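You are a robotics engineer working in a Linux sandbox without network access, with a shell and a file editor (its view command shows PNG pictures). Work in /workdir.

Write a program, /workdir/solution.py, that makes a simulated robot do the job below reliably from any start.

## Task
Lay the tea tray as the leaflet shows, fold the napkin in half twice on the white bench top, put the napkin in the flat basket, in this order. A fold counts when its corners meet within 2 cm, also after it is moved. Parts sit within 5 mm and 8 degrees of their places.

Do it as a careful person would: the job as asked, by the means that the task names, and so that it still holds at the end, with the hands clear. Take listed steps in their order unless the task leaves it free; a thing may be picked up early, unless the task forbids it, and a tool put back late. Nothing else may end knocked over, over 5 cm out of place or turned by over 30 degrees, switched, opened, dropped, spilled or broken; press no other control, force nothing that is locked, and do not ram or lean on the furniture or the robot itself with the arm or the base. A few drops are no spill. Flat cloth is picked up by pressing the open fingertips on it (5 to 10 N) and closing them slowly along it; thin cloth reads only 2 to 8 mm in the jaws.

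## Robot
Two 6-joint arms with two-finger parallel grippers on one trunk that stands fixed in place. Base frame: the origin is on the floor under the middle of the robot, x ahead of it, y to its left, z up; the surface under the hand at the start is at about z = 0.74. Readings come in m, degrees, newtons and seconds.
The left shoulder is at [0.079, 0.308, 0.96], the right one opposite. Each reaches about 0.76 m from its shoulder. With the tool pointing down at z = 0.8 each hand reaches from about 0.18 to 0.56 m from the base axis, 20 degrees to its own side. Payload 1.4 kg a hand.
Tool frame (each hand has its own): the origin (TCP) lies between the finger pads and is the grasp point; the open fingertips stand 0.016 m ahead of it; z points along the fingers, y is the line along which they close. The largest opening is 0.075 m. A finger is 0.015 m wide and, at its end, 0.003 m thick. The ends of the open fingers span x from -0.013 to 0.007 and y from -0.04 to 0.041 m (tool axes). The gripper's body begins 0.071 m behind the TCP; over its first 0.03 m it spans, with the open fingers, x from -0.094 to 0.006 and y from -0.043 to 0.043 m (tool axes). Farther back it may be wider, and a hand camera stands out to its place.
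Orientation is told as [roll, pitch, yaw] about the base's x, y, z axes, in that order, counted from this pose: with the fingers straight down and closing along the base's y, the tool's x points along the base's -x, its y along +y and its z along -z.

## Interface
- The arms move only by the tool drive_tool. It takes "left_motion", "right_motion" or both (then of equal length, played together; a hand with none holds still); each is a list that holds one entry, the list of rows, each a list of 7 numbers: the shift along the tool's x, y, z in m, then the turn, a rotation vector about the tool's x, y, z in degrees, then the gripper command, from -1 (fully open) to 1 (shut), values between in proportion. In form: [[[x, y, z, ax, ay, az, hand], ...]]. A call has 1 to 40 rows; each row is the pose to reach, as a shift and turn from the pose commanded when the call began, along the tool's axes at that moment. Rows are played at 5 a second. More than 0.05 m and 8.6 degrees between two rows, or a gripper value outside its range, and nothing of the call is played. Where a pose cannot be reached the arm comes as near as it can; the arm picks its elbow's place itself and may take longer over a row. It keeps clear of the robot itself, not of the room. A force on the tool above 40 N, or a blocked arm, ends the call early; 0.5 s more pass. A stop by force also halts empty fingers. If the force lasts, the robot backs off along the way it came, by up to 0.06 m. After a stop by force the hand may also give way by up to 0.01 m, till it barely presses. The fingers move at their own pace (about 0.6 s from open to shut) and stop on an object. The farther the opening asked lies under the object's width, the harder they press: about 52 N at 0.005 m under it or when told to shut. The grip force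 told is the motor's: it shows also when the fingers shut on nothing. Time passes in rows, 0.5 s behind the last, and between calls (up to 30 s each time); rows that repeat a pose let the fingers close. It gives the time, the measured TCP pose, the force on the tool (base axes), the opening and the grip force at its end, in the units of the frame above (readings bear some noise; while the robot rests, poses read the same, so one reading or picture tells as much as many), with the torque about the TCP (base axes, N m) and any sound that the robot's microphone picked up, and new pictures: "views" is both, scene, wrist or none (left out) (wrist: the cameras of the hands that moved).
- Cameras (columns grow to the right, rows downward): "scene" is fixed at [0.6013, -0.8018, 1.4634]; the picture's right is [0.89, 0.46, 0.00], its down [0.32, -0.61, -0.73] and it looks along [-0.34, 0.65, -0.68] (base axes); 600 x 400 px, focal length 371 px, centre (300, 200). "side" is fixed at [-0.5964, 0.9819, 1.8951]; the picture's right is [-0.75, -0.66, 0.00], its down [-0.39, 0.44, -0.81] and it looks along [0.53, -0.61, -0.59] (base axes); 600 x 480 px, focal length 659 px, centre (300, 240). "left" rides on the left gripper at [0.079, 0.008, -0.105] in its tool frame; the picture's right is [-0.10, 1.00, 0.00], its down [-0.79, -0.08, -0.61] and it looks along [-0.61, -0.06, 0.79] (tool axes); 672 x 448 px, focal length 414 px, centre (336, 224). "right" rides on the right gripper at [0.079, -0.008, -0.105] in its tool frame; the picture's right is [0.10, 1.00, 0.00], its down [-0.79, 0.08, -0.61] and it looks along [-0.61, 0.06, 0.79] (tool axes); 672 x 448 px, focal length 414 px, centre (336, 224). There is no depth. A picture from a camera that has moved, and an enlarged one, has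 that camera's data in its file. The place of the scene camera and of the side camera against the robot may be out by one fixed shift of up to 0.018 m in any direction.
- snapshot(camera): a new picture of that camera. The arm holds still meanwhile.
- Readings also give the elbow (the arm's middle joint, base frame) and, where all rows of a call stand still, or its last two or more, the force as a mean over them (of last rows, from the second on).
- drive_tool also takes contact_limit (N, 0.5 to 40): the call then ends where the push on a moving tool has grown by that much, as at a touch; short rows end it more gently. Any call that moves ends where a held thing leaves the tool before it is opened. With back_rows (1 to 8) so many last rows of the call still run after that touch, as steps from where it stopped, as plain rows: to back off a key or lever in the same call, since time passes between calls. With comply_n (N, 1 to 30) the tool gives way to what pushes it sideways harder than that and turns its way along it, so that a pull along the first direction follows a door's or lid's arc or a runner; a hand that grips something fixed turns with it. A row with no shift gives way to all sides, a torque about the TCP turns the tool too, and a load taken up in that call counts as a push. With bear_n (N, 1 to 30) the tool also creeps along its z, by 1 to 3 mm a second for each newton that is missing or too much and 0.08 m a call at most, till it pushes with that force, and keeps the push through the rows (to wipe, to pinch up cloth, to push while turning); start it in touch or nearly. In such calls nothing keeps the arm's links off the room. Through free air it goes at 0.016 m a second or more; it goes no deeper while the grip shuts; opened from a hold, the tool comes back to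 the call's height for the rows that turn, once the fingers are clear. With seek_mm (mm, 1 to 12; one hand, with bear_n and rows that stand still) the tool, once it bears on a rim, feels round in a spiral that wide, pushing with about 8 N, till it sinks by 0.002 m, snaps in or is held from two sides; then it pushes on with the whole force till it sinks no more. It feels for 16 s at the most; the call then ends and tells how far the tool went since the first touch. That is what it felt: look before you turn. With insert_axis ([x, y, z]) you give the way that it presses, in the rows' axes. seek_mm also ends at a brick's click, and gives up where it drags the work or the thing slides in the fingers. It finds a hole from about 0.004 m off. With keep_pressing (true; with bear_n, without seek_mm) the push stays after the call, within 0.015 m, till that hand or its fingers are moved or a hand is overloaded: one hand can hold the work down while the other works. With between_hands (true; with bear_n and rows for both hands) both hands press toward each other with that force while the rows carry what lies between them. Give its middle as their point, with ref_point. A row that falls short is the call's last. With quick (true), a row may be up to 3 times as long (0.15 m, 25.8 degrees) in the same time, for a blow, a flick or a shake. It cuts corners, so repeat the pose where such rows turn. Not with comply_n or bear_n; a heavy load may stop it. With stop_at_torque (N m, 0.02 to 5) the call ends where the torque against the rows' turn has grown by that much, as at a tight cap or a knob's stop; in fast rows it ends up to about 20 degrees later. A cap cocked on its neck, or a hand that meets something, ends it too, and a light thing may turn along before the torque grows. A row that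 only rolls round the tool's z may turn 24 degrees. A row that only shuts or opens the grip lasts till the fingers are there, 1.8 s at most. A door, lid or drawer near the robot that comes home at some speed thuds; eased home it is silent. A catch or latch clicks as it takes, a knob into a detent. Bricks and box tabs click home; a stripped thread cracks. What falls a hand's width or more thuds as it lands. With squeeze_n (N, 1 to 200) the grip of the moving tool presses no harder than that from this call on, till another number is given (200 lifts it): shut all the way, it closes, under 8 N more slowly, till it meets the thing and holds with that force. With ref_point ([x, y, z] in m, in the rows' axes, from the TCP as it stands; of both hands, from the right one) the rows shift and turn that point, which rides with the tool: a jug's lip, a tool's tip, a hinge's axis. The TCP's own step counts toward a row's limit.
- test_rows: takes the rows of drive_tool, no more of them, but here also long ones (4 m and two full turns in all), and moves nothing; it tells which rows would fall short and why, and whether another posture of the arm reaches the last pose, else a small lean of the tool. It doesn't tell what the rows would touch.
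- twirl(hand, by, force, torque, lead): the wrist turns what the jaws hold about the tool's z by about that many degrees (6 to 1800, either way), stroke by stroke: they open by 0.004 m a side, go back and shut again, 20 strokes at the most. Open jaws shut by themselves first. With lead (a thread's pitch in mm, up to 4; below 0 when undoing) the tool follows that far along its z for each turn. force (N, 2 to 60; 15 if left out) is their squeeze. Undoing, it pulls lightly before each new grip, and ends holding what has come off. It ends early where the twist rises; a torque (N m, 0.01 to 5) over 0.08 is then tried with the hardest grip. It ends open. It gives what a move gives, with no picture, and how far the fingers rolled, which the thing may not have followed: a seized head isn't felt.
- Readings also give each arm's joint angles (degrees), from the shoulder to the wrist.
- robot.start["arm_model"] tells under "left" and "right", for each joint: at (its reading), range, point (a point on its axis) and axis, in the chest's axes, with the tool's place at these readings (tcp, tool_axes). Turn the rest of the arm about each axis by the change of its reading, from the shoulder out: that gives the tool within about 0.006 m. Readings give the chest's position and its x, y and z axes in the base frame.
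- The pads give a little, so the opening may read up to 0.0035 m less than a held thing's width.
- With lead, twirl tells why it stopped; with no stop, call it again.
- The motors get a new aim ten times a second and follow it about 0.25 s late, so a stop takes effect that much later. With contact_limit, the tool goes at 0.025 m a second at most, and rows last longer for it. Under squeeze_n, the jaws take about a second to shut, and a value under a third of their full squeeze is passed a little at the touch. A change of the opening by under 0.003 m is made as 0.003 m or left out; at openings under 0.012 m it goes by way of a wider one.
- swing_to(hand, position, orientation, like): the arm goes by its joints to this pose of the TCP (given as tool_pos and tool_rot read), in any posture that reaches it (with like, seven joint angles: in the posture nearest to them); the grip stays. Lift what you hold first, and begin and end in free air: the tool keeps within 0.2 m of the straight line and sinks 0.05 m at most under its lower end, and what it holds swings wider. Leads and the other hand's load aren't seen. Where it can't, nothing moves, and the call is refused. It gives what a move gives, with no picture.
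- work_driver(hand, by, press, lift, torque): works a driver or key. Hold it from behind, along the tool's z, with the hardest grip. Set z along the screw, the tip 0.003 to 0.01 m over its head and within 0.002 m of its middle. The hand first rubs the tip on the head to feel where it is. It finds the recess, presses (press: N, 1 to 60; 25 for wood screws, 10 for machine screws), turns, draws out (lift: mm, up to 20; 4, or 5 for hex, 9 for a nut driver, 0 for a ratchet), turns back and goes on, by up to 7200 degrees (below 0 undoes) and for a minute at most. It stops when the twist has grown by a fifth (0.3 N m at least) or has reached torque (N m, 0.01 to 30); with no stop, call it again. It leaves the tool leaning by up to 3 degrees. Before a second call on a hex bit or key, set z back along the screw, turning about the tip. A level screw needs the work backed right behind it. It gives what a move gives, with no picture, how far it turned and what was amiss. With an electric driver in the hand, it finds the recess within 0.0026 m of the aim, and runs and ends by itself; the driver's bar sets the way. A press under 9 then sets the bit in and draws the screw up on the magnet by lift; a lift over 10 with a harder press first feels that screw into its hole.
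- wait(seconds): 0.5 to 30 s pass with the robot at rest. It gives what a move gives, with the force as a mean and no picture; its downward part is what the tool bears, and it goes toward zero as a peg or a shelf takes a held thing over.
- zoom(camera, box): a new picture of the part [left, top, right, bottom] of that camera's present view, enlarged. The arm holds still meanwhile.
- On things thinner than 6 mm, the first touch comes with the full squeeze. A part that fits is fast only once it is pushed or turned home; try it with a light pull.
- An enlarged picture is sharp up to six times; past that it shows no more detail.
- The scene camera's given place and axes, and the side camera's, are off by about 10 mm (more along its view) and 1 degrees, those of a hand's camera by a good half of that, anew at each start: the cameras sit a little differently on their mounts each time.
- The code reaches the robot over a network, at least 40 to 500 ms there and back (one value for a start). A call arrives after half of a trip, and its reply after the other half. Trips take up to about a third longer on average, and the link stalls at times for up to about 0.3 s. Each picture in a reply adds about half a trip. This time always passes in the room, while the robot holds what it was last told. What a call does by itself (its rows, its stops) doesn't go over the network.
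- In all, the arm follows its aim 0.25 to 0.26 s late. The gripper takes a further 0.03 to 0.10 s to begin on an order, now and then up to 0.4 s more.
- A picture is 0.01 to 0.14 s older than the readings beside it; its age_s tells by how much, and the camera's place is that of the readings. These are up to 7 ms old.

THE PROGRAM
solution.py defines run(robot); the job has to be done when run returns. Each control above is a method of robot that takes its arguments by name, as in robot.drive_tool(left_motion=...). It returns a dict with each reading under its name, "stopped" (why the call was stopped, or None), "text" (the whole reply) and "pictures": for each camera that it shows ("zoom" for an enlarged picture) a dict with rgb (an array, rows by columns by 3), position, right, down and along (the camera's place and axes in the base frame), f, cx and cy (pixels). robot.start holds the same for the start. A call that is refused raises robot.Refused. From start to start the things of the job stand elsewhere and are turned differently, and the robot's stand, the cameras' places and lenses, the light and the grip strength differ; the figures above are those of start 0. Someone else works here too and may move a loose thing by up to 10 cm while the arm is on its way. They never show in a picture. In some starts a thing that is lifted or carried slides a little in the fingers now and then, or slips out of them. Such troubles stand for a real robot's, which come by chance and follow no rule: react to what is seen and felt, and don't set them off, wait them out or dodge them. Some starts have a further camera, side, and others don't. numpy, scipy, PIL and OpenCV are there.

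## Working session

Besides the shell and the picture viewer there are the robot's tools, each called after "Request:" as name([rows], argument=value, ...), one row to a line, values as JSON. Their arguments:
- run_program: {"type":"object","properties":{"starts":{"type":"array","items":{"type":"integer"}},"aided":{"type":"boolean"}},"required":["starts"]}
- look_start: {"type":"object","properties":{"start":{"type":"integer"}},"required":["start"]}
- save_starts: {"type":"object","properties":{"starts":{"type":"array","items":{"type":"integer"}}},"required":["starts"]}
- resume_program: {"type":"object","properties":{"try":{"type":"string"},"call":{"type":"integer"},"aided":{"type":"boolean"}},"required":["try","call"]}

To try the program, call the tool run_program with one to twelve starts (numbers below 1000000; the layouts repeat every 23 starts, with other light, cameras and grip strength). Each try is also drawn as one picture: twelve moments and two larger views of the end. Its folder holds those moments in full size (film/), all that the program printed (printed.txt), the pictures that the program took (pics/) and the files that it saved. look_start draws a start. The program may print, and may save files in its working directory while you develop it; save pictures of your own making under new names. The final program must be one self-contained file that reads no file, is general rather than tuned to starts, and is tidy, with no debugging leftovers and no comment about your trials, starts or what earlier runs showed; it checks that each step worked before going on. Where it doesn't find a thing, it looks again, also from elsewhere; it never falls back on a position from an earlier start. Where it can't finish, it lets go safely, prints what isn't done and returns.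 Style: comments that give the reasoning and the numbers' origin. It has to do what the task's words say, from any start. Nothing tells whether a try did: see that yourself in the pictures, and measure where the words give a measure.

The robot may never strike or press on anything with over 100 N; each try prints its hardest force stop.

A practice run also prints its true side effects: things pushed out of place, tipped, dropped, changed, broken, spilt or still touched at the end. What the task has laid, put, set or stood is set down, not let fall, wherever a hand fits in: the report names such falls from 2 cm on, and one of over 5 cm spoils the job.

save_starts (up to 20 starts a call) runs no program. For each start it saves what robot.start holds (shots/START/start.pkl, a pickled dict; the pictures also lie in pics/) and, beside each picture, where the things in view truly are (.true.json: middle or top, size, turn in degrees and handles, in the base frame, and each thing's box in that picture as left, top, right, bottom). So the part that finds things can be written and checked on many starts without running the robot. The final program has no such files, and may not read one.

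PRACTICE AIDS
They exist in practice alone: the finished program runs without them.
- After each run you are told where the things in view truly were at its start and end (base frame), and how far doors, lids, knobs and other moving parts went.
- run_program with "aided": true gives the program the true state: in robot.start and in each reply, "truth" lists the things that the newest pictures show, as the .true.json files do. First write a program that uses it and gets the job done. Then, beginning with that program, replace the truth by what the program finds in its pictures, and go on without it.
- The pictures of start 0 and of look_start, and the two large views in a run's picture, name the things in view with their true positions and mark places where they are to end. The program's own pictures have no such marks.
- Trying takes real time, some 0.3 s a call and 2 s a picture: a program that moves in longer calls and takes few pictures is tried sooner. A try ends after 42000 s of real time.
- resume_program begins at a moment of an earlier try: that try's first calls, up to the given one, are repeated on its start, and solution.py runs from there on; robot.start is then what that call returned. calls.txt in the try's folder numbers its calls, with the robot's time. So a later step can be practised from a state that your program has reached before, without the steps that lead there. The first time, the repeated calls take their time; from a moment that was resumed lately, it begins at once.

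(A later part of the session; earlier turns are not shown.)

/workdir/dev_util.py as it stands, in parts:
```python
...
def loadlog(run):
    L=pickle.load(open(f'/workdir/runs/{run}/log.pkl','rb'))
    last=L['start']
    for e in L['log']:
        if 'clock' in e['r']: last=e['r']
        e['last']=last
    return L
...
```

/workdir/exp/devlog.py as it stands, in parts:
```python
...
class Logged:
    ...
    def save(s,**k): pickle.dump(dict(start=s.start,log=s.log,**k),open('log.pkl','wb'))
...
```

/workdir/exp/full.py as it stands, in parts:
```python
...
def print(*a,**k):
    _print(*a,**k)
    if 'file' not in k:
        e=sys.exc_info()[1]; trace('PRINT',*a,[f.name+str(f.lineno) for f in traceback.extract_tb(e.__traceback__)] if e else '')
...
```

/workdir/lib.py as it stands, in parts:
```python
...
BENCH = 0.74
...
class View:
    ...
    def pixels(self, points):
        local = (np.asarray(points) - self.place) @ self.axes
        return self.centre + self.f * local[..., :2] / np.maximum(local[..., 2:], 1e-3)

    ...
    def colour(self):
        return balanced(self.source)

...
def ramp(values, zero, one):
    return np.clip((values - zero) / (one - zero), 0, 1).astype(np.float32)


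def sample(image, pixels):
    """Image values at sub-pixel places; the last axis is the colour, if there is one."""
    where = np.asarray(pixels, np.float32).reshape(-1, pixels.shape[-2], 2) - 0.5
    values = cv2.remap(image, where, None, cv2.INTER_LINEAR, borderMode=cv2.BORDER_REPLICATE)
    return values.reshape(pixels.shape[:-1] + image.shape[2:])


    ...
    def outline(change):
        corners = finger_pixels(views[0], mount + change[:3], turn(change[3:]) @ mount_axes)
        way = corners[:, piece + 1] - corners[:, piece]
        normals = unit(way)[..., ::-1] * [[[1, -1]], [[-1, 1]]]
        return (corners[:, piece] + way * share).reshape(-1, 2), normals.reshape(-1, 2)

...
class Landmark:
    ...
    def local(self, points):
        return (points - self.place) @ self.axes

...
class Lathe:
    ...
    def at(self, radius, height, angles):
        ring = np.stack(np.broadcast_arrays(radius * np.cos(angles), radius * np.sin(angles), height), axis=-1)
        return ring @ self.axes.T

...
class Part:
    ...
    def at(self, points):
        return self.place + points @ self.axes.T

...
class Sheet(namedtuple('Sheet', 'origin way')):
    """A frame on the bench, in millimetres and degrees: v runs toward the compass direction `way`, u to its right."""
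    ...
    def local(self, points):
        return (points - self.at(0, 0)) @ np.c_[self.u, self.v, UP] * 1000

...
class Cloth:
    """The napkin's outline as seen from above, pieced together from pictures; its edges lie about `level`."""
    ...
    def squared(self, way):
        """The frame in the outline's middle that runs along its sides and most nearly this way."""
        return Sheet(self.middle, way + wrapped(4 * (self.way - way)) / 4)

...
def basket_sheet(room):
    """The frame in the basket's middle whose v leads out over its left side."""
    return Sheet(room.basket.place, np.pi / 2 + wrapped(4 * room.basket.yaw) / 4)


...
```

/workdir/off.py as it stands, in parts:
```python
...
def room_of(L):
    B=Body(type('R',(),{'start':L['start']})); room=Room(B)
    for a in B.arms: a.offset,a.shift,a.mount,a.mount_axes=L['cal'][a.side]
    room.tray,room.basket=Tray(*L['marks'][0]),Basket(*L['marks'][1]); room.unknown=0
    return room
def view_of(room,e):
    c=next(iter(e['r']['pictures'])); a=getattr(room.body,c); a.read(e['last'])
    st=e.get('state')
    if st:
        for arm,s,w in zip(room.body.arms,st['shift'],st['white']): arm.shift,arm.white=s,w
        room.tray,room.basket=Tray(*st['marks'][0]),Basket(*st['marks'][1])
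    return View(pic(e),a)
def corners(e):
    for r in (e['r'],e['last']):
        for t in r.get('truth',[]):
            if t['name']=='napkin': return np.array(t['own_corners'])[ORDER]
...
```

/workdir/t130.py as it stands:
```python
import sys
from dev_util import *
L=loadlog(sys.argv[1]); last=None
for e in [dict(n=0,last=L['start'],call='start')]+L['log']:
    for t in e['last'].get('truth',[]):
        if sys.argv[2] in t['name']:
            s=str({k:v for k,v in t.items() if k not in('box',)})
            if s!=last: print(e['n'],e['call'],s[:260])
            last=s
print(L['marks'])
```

View /workdir/v/a.png

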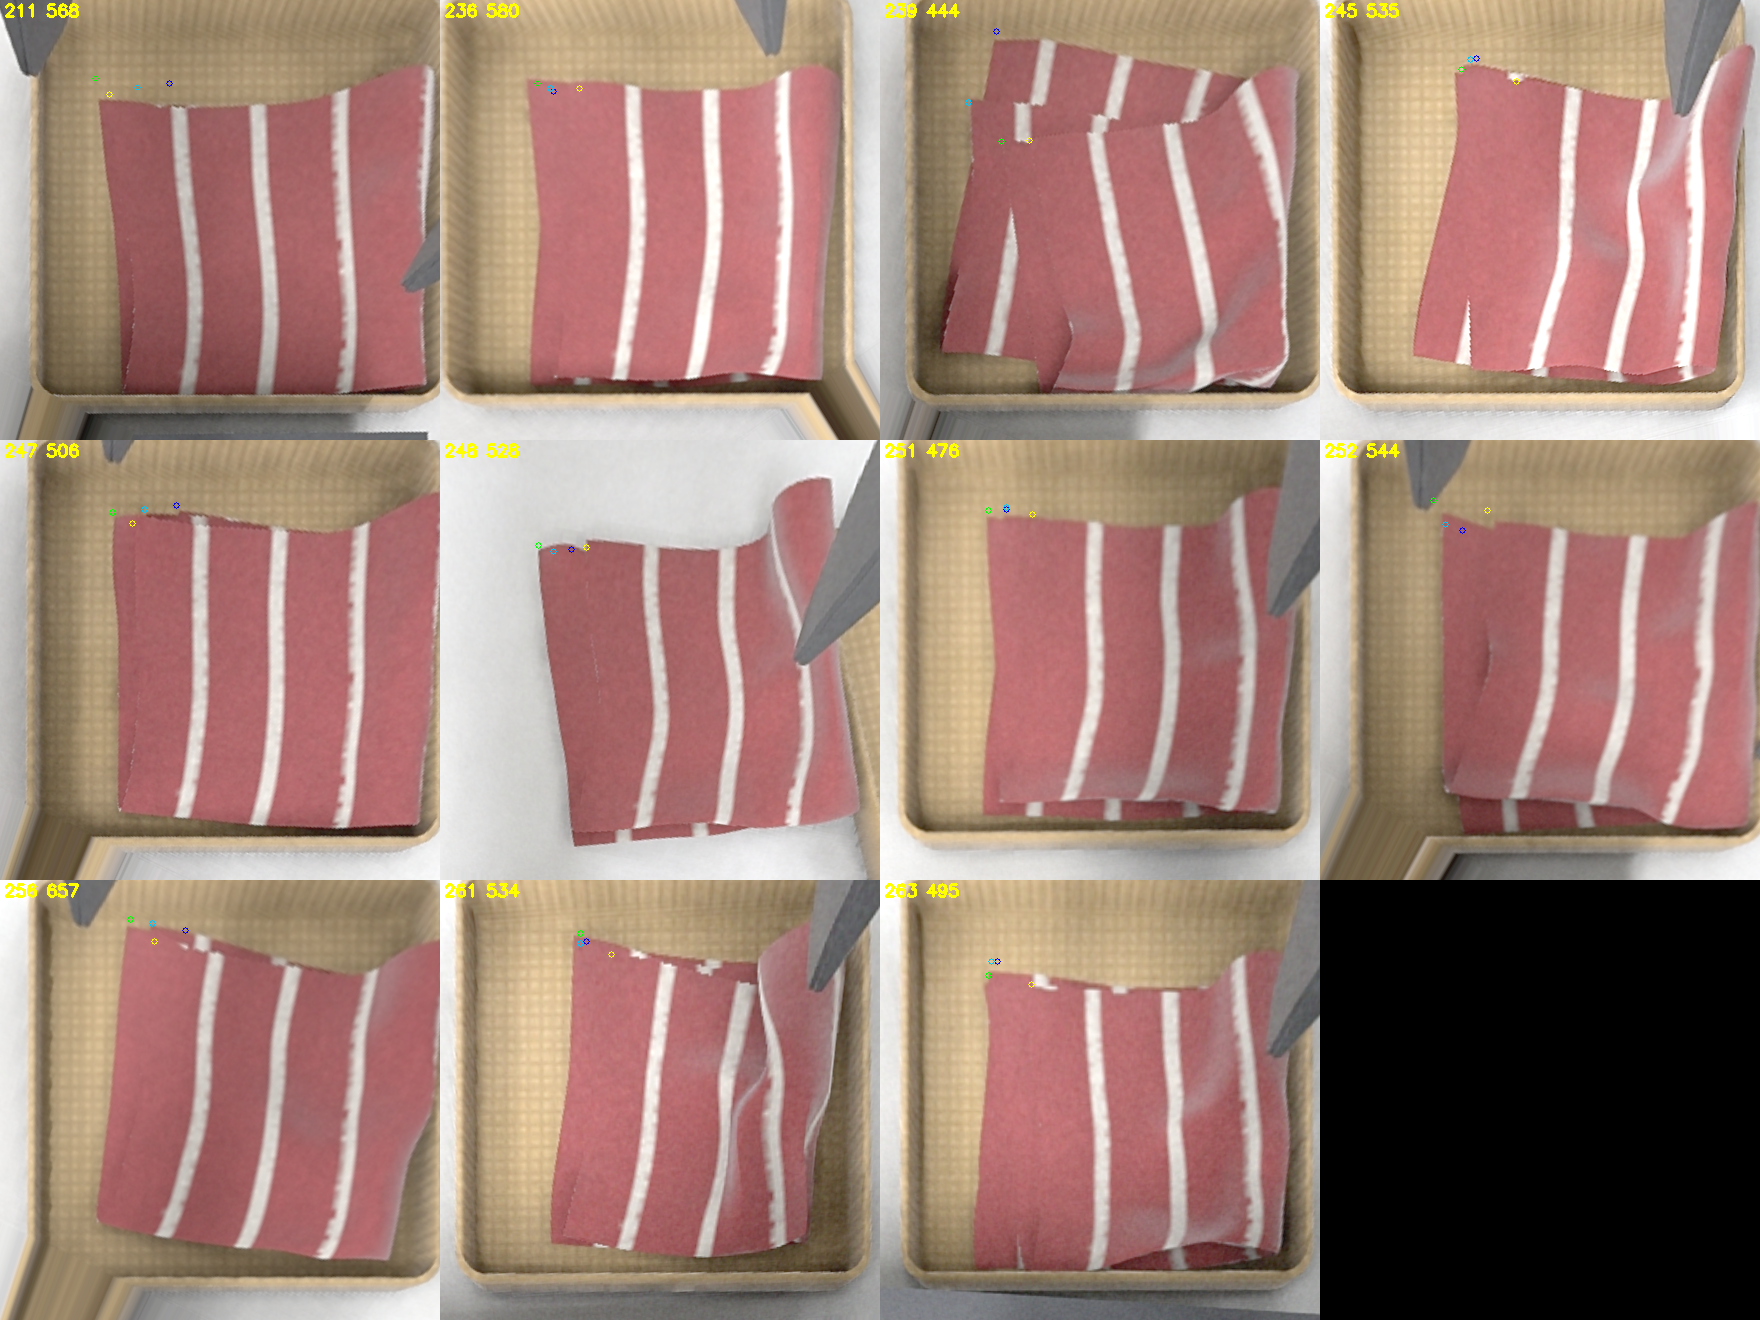

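```bash
cd /workdir; for s in 211 247 256 239 252 245 236 251; do echo "== $s"; awk '/===== away/{p=1} p' runs/047_start$s/trace.txt | grep -E "packet|gripped|slow|entry| in |basket|PRINT" | cut -c1-130; done
```

```text
== 211
522 packet [18,3,-1] [3,1,0] [-16,1,-1] [-5,-5,1] at [12,155,2] MAX 33 75.0 75.0 154
538 slow 3.4
542 gripped [18,3,-1] [3,2,0] [-17,1,-1] [-4,-6,1] at [21,155,2] MAX 35 75.0 3.0 
544 entry [1,-19,-1] [2,-3,0] [3,17,-1] [-5,6,1] at [166,206,2] MAX 36 75.0 2.6 
546 in [1,-22,0] [0,-6,0] [3,17,0] [-4,11,1] at [63,41,5] MAX 39 75.0 2.6 
562 packet [21,1,0] [5,-1,0] [-16,4,0] [-9,-4,1] at [9,158,5] MAX 37 75.0 74.6 157
562 PRINT Trying again: the hands do not reach the folded napkin. ['work_napkin2828', 'stow2805']
570 PRINT All done. 
575 basket [1,-21,0] [-1,-5,0] [4,16,0] [-4,9,1] at [67,46,5] MAX 37 75.0 74.6 
== 247
430 packet [20,9,-11] [2,3,-11] [-13,-2,8] [-9,-10,14] at [16,152,12] MAX 42 74.9 74.9 154
444 slow 3.2
448 gripped [23,10,-7] [5,4,-7] [-19,-4,4] [-9,-10,10] at [18,151,8] MAX 45 74.9 2.9 
450 entry [8,-25,-6] [4,-6,-6] [-3,20,3] [-9,10,8] at [155,208,7] MAX 47 74.9 2.5 
452 in [4,-18,-2] [2,-2,-2] [1,15,-2] [-6,5,7] at [69,34,7] MAX 33 74.9 2.5 
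468 packet [17,5,-2] [1,2,-2] [-14,-1,-2] [-4,-6,7] at [10,154,7] MAX 32 74.9 74.5 158
468 PRINT Trying again: the hands do not reach the folded napkin. ['work_napkin2828', 'stow2805']
484 packet [17,5,-2] [1,2,-2] [-15,0,-2] [-4,-6,7] at [9,155,7] MAX 32 74.9 74.5 156
484 PRINT Trying again: the hands do not reach the folded napkin. ['work_napkin2828', 'stow2805']
500 packet [17,5,-2] [1,2,-2] [-15,0,-2] [-4,-6,7] at [10,155,7] MAX 32 74.9 74.5 156
500 PRINT Trying again: the hands do not reach the folded napkin. ['work_napkin2828', 'stow2805']
506 PRINT Giving up: four attempts did not do it. ['run2856', 'g2965', 'put_napkin_away2847', 'work_napkin2836']
506 PRINT Not done: putting the napkin in the basket. 
511 basket [4,-17,-2] [2,-1,-2] [0,15,-2] [-6,4,7] at [74,39,7] MAX 32 74.9 74.5 
== 256
581 packet [11,1,-1] [-1,1,-1] [-10,3,-1] [0,-6,2] at [9,153,2] MAX 21 74.8 75.0 152
595 slow 2.4
599 gripped [11,3,-1] [0,2,-1] [-11,4,-1] [0,-9,2] at [15,154,2] MAX 21 74.8 2.4 
601 entry [2,-12,-1] [4,1,-1] [4,11,-1] [-10,1,2] at [161,205,2] MAX 23 74.8 2.4 
603 in [0,-16,-1] [3,1,-1] [4,13,-1] [-7,1,2] at [81,30,6] MAX 29 74.8 2.2 
619 packet [15,1,-1] [-2,3,0] [-13,3,-1] [0,-7,2] at [17,155,6] MAX 28 74.8 74.8 156
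619 PRINT Trying again: the hands do not reach the folded napkin. ['work_napkin2828', 'stow2805']
635 packet [15,1,-1] [-2,3,0] [-13,3,-1] [0,-7,2] at [16,156,6] MAX 28 74.8 74.8 154
635 PRINT Trying again: the hands do not reach the folded napkin. ['work_napkin2828', 'stow2805']
651 packet [15,1,-1] [-2,3,0] [-13,3,-1] [0,-7,2] at [16,155,6] MAX 28 74.8 74.8 154
651 PRINT Trying again: the hands do not reach the folded napkin. ['work_napkin2828', 'stow2805']
657 PRINT Giving up: four attempts did not do it. ['run2856', 'g2965', 'put_napkin_away2847', 'work_napkin2836']
657 PRINT Not done: putting the napkin in the basket. 
662 basket [-1,-15,-1] [3,2,0] [5,13,-1] [-6,1,2] at [85,32,6] MAX 28 74.8 74.8 
== 239
416 packet [2,5,-1] [2,-19,0] [-3,10,-1] [0,3,1] at [16,83,2] MAX 29 75.0 75.0 156
432 slow 2.6
436 gripped [-1,0,-1] [5,-28,-1] [-7,16,-1] [3,12,2] at [18,84,2] MAX 46 75.0 2.6 
438 entry [6,2,-1] [-22,3,-1] [10,3,-1] [7,-9,2] at [104,224,2] MAX 32 75.0 2.4 
440 in [37,2,-2] [2,15,1] [-19,-1,0] [-20,-16,0] at [57,49,7] MAX 60 75.0 2.4 
444 PRINT All done. 
449 basket [36,1,-2] [1,15,1] [-19,-1,0] [-18,-15,0] at [58,51,7] MAX 57 75.0 75.0 
== 252
461 packet [9,2,-1] [2,1,-1] [-10,3,-1] [-1,-5,3] at [9,156,2] MAX 18 74.5 75.0 151
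478 slow 2.7
482 gripped [7,2,-1] [0,2,-1] [-11,3,-1] [5,-7,4] at [12,155,2] MAX 19 74.5 2.2 
484 entry [0,-6,-1] [0,2,-1] [3,14,-1] [-3,-10,2] at [156,211,2] MAX 24 74.5 2.2 
486 in [-7,-3,-1] [-4,7,0] [7,12,1] [3,-15,1] at [71,41,6] MAX 27 74.5 2.2 
502 packet [3,-7,-1] [-6,-4,0] [-12,8,1] [15,3,1] at [12,161,6] MAX 27 74.5 75.0 160
502 PRINT Trying again: the hands do not reach the folded napkin. ['work_napkin2828', 'stow2805']
520 packet [3,-7,-1] [-6,-4,0] [-12,8,1] [15,3,1] at [11,162,6] MAX 27 74.5 75.0 160
520 PRINT Trying again: the hands do not reach the folded napkin. ['work_napkin2828', 'stow2805']
538 packet [3,-7,-1] [-6,-4,0] [-12,8,1] [15,3,1] at [11,162,6] MAX 27 74.5 75.0 161
538 PRINT Trying again: the hands do not reach the folded napkin. ['work_napkin2828', 'stow2805']
546 PRINT Giving up: four attempts did not do it. ['run2856', 'g2965', 'put_napkin_away2847', 'work_napkin2836']
546 PRINT Not done: putting the napkin in the basket. 
551 basket [-7,-3,-1] [-4,6,0] [8,12,1] [3,-15,1] at [72,41,6] MAX 27 74.5 75.0 
== 245
507 packet [6,4,-1] [-4,0,-1] [-7,1,0] [5,-4,1] at [9,152,2] MAX 13 75.1 75.1 151
520 slow 13.6
521 slow 13.6
522 slow 13.6
523 slow 13.6
527 gripped [3,6,-1] [-6,3,-1] [-9,0,-1] [12,-9,2] at [13,153,2] MAX 23 75.1 2.6 
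529 entry [7,-3,-1] [3,7,-1] [-1,10,0] [-9,-14,2] at [157,201,2] MAX 25 75.1 2.3 
531 in [5,3,-1] [3,6,-1] [-2,10,0] [-6,-18,2] at [76,29,6] MAX 28 75.1 2.3 
537 PRINT All done. 
542 basket [4,2,-1] [4,5,-1] [-1,10,0] [-7,-18,2] at [76,29,6] MAX 28 75.1 75.1 
== 236
550 packet [5,-3,-1] [0,1,0] [-10,1,0] [5,0,2] at [-2,143,2] MAX 15 74.9 74.9 149
568 slow 2.9
572 gripped [2,-3,-1] [-1,1,0] [-9,3,0] [8,0,2] at [2,143,2] MAX 17 74.9 2.9 
574 entry [-1,-1,-1] [1,4,0] [-1,10,0] [1,-13,2] at [126,233,2] MAX 23 74.9 2.5 
576 in [0,1,-1] [2,2,0] [0,10,0] [-1,-13,2] at [62,50,6] MAX 22 74.9 2.5 
582 PRINT All done. 
587 basket [-2,1,-1] [0,2,0] [2,9,0] [0,-12,2] at [66,52,6] MAX 21 74.9 74.9 
== 251
448 packet [10,1,-1] [2,1,-1] [-11,1,-1] [-1,-4,2] at [9,154,2] MAX 20 75.0 74.8 151
464 slow 2.5
468 gripped [8,2,-1] [1,2,-1] [-12,2,-1] [3,-6,2] at [14,153,2] MAX 20 75.0 2.5 
470 entry [3,-6,-1] [2,1,-1] [0,13,-1] [-5,-7,2] at [149,216,2] MAX 21 75.0 2.2 
472 in [0,1,-1] [1,2,0] [0,10,0] [-2,-12,1] at [73,46,6] MAX 22 75.0 2.2 
478 PRINT All done. 
483 basket [0,1,-1] [1,1,0] [0,10,0] [-2,-12,1] at [75,46,6] MAX 22 75.0 75.0 
```

```bash
cd /workdir; cat > t143.py <<'EOF'
from off import *
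import sys
def top_corner(view, corner):
    vs, slopes = np.arange(-45, 15), np.arange(-0.36, 0.37, 0.04)
    us = np.arange(22, 64)[:, None, None] + slopes[:, None] * (vs + 30)
    white = ramp(view.colour[..., 2] / view.colour[..., 0], 0.7, 0.9) * view.clear
    left, inner_left, inner_right, right = (sample(white, view.pixels(corner.at(us[..., None] + by, vs[:, None], 7))) for by in (-8, -1.5, 1.5, 8))
    lines = np.minimum(inner_left, inner_right) - np.maximum(left, right)
    best = np.unravel_index(lines[..., :25].mean(axis=-1).argmax(), lines.shape[:2])
    end = 15 + (lines[best][15:] < 0.4).argmax()
    return us[best][end], vs[end], slopes[best[1]], lines[best][:25].mean()
rows=[];ims=[];lab=[]
jobs=[('049',s,'basketview') for s in '209 211 212 230 239 242 245 250'.split()]+[('047',s,None) for s in '211 236 239 245 247 251 252 256 261 263'.split()]
for run,s,tag in jobs:
    L=loadlog(f'{run}_start{s}'); room=room_of(L)
    es=[e for e in L['log'] if e['r'].get('pictures') and 'right' in e['r']['pictures']]
    es=[e for e in es if e['tag']==tag] if tag else es[-2:]
    for e in es:
        v=view_of(room,e); C=corners(e)
        try: cl=Cloth(room,[v],BENCH+.007)
        except Trouble: continue
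        sq=cl.squared(basket_sheet(room).way-np.pi/2); k=(cl.outline@(sq.v-sq.u)).argmax(); c=Sheet(cl.outline[k],basket_sheet(room).way-np.pi/2)
        u,w,sl,sc=top_corner(v,c); T=c.local(C)[:,:2]
        out=np.array([T[:,0].min(),T[:,1].max()]); far=T[(T@[-1,1]).argmax()]
        print(run,s,e['n'],'sure',cl.sure[k],'stripe',round(u),w,'%.2f %.2f'%(sl,sc),'L4-far',(T[3]-far).round(),'L4-out',(T[3]-out).round(),'far',far.round(),'max',round(cdist(C,C).max()*1e3))
        rows.append([u,w,sl,sc,*(T[3]-far),*(T[3]-out),cdist(C,C).max()*1e3,np.linalg.norm(T[:3]-T[3],axis=1).max()])
np.save('v/stripe.npy',rows)
EOF
python3 t143.py
```

```text
049 209 104 sure True stripe 47 2 -0.28 0.97 L4-far [19. -1.] L4-out [19. -1.] far [0. 6.] max 20
049 209 106 sure True stripe 47 6 -0.24 0.99 L4-far [19. -1.] L4-out [19. -1.] far [-3.  4.] max 20
049 209 119 sure True stripe 40 8 -0.28 0.99 L4-far [14. -3.] L4-out [14. -3.] far [-0.  3.] max 14
049 209 121 sure True stripe 42 7 -0.28 0.99 L4-far [14. -3.] L4-out [14. -3.] far [-2.  3.] max 14
049 211 135 sure True stripe 35 -14 -0.28 0.92 L4-far [  4. -19.] L4-out [  6. -19.] far [-2. 13.] max 20
049 211 137 sure True stripe 33 -11 -0.24 0.94 L4-far [  4. -19.] L4-out [  6. -19.] far [-4. 14.] max 20
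049 211 154 sure True stripe 32 -8 -0.28 0.95 L4-far [  3. -19.] L4-out [  6. -19.] far [-3. 10.] max 19
049 211 156 sure False stripe 29 -10 -0.24 0.95 L4-far [  3. -19.] L4-out [  6. -19.] far [-8. 13.] max 19
049 212 108 sure True stripe 54 6 -0.12 0.95 L4-far [25.  0.] L4-out [25.  0.] far [-2.  7.] max 26
049 212 125 sure True stripe 41 8 -0.16 0.88 L4-far [15. -2.] L4-out [15. -2.] far [-2.  5.] max 23
049 230 114 sure True stripe 37 -4 -0.08 0.94 L4-far [ 7. -8.] L4-out [ 7. -8.] far [-2.  8.] max 11
049 230 129 sure True stripe 35 -4 -0.12 0.95 L4-far [ 6. -9.] L4-out [ 6. -9.] far [-3.  5.] max 11
049 239 102 sure True stripe 52 -3 -0.08 0.95 L4-far [23. -8.] L4-out [23. -8.] far [-3.  5.] max 25
049 239 118 sure True stripe 39 -21 -0.20 0.80 L4-far [ 6. -9.] L4-out [  6. -11.] far [-4.  3.] max 23
049 242 108 sure True stripe 48 1 -0.24 0.93 L4-far [19. -2.] L4-out [19. -4.] far [-3.  9.] max 19
049 242 124 sure True stripe 40 -8 -0.24 0.92 L4-far [8. 4.] L4-out [8. 0.] far [-2.  5.] max 9
049 245 113 sure True stripe 46 -1 -0.16 0.97 L4-far [19. -5.] L4-out [19. -5.] far [1. 6.] max 19
049 245 115 sure True stripe 48 0 -0.12 0.96 L4-far [19. -5.] L4-out [19. -5.] far [-2.  6.] max 19
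049 245 131 sure True stripe 34 11 -0.12 0.96 L4-far [8. 2.] L4-out [8. 0.] far [1. 3.] max 12
049 245 133 sure True stripe 38 10 -0.08 0.96 L4-far [8. 2.] L4-out [8. 0.] far [-0.  7.] max 12
049 250 115 sure True stripe 55 -2 -0.04 0.95 L4-far [25. -7.] L4-out [25. -7.] far [-3.  4.] max 26
049 250 130 sure True stripe 42 -3 -0.08 0.97 L4-far [14. -7.] L4-out [14. -7.] far [-5.  1.] max 16
047 211 568 sure True stripe 36 -2 -0.12 0.95 L4-far [ 7. -8.] L4-out [ 7. -8.] far [-4. 13.] max 37
047 211 570 sure False stripe 59 0 -0.04 0.99 L4-far [ 7. -8.] L4-out [ 7. -8.] far [-22.  18.] max 37
047 236 580 sure True stripe 49 -6 -0.08 0.95 L4-far [21. -3.] L4-out [21. -3.] far [3. 2.] max 21
047 236 582 sure False stripe 56 0 -0.00 1.00 L4-far [21. -3.] L4-out [21. -3.] far [-34.   3.] max 21
047 239 420 sure True stripe 31 -24 -0.36 0.55 L4-far [ 3. -7.] L4-out [ 3. -7.] far [-10.   6.] max 29
047 239 444 sure True stripe 65 -8 0.36 0.53 L4-far [ 17. -55.] L4-out [ 31. -55.] far [-0.  8.] max 57
047 245 535 sure True stripe 53 -9 0.08 0.93 L4-far [ 23. -11.] L4-out [ 28. -11.] far [2. 6.] max 28
047 245 537 sure True stripe 52 -11 0.12 0.96 L4-far [ 23. -11.] L4-out [ 28. -11.] far [-2.  5.] max 28
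047 247 500 sure True stripe 42 -5 -0.00 0.97 L4-far [10. -6.] L4-out [10. -9.] far [-1.  5.] max 32
047 247 506 sure True stripe 40 -9 -0.04 0.94 L4-far [10. -6.] L4-out [10. -9.] far [-2.  5.] max 32
047 251 476 sure True stripe 51 1 -0.00 0.93 L4-far [22. -2.] L4-out [22. -4.] far [-1.  7.] max 22
047 251 478 sure True stripe 50 -7 -0.00 0.93 L4-far [22. -2.] L4-out [22. -4.] far [-5.  7.] max 22
047 252 544 sure False stripe 55 -9 0.04 0.93 L4-far [27. -5.] L4-out [27. -5.] far [-6. 10.] max 27
047 252 546 sure True stripe 56 -11 0.04 0.93 L4-far [27. -5.] L4-out [27. -5.] far [-6. 11.] max 27
047 256 651 sure True stripe 45 -14 0.20 0.92 L4-far [ 12. -11.] L4-out [ 12. -11.] far [3. 8.] max 28
047 256 657 sure True stripe 43 -11 0.16 0.91 L4-far [ 12. -11.] L4-out [ 12. -11.] far [0. 6.] max 28
047 261 534 sure True stripe 46 -12 0.16 0.94 L4-far [ 15. -10.] L4-out [ 15. -10.] far [2. 4.] max 19
047 261 536 sure True stripe 46 -13 0.16 0.97 L4-far [ 15. -10.] L4-out [ 15. -10.] far [-2.  6.] max 19
047 263 495 sure True stripe 50 -5 -0.04 0.94 L4-far [ 20. -11.] L4-out [ 22. -11.] far [-0.  9.] max 23
047 263 497 sure True stripe 50 -8 -0.04 0.92 L4-far [ 20. -11.] L4-out [ 22. -11.] far [-2.  8.] max 23
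```

```bash
cd /workdir; python3 t130.py 047_start248 "flat basket" | cut -c1-200; awk '/===== away/{p=1} p' runs/047_start248/trace.txt | cut -c1-140; sed -n 59,110p src/60_survey.py
```

```text
0 start {'name': 'flat basket', 'centre': [0.38, -0.426, 0.754], 'size': [0.195, 0.195, 0.028], 'yaw': -98.0, 'tilt': 0, 'foot_top_z': [0.74, 0.768]}
523 drive_tool {'name': 'flat basket', 'centre': [0.33, -0.601, 0.754], 'size': [0.195, 0.195, 0.028], 'yaw': -84.0, 'tilt': 0, 'foot_top_z': [0.74, 0.768]}
525 drive_tool {'name': 'flat basket', 'centre': [0.33, -0.602, 0.754], 'size': [0.195, 0.195, 0.028], 'yaw': -84.0, 'tilt': 0, 'foot_top_z': [0.74, 0.768]}
[(np.float64(0.3522302119661523), np.float64(0.15056195703931885), np.float64(4.816520732101816)), (np.float64(0.3819415419773642), np.float64(-0.42364753067075234), np.float64(-0.11844480324516679))]
498 ===== away clock 934 real 3231
500 LANDMARK Basket [0.5,-2.5,2.2] -0.2
500 packet [8,0,-7] [-1,2,-6] [-6,4,6] [-1,-6,6] at [10,152,8] MAX 19 74.7 74.6 154
504 unmoved 478 0.004 [-2.,4.,0.] 0.0029
516 slow 3.2
520 gripped [8,1,-5] [-2,2,-4] [-9,3,3] [3,-6,7] at [17,152,6] MAX 18 74.7 2.6 
522 entry [1,-4,-2] [-2,5,-2] [0,14,-1] [1,-14,5] at [134,223,3] MAX 28 74.7 2.3 
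524 in [0,-4,-2] [-2,5,-2] [1,12,-2] [0,-13,6] at [55,47,3] MAX 26 74.7 2.3 
530 CLOTH [0.156,0.151] [0.367,-0.445,0.74] -1 1.0
530 PRINT All done. 
535 basket [0,-4,-2] [-2,5,-2] [2,12,-2] [0,-12,6] at [56,49,3] MAX 25 74.7 74.6 
535 ===== end clock 1005 real 3707
def was_moved(room, landmark):
    """Look whether someone has moved the tray or the basket; if so, note where it is now."""
    for view in looks_at(room, landmark.place, (0, 45, -45, 90, -90), 0, 0.36):
        for sighting in sightings_of(landmark, [view.without(room.parts)], 40):
            axes = view.axes @ sighting.seen.axes.T
            place, yaw = view.place - axes @ sighting.seen.place, heading(axes[:, 0])
            trace('LANDMARK', type(landmark).__name__, ((place - landmark.place) * 1e3).round(1), round(np.degrees(wrapped(yaw - landmark.yaw)), 1))
            if apart(place, landmark.place) < 0.008 and abs(wrapped(yaw - landmark.yaw)) < rad(3):
                return False
            note_move(room, landmark, place, yaw)
            return True
    trace('LANDMARK unseen')
    return False


def fit_agreeing(arm, sightings, landmark, worst):
    """Calibrate an arm, leaving out sightings that misfit by over 3 times their expected error.

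    One that misfits by over `worst` shows that a landmark has been moved.
    """
    while len(sightings) >= 3:
        # Across the bench the arm is stretched, and gives half as much again.
        misfits = fit_arm(arm, sightings, [landmark]) / [1 if one.landmark is landmark else 1.5 for one in sightings]
        misfits[[arm.elbow(one.view.q) < LEAST_ELBOW for one in sightings]] = 3
        trace('calibrate', arm.side, misfits.round(1))
        if misfits.max() < 3:
            return
        if misfits.max() > worst:
            break
        del sightings[misfits.argmax()]
    raise Trouble(f'the {arm.side} arm could not be calibrated')


def calibrate(room, arm, kind, worst):
    """Find the landmark on an arm's side of the bench and calibrate the arm by it; gives it and the views taken."""
    room.park(room.body.other(arm))
    views = []
    for looks in (OVERVIEW[:4], OVERVIEW[4:]):
        views += overview(room, arm, looks)
        score, landmark = max((kind.search(view) for view in views), key=lambda match: match[0])
        if score > 0.62:
            break
    if score < 0.5:
        raise Trouble(f'the {kind.__name__.lower()} is not to be seen')
    close = [view for view in (room.peer(arm, landmark.place, *look) for look in ROUND_LOOKS) if view]
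    views += close
    find_mount(arm, views)
    for view in views:
        view.recalibrate()
    sightings = sightings_of(landmark, close)
    fit_agreeing(arm, sightings, landmark, worst)
    if room.tray:
```

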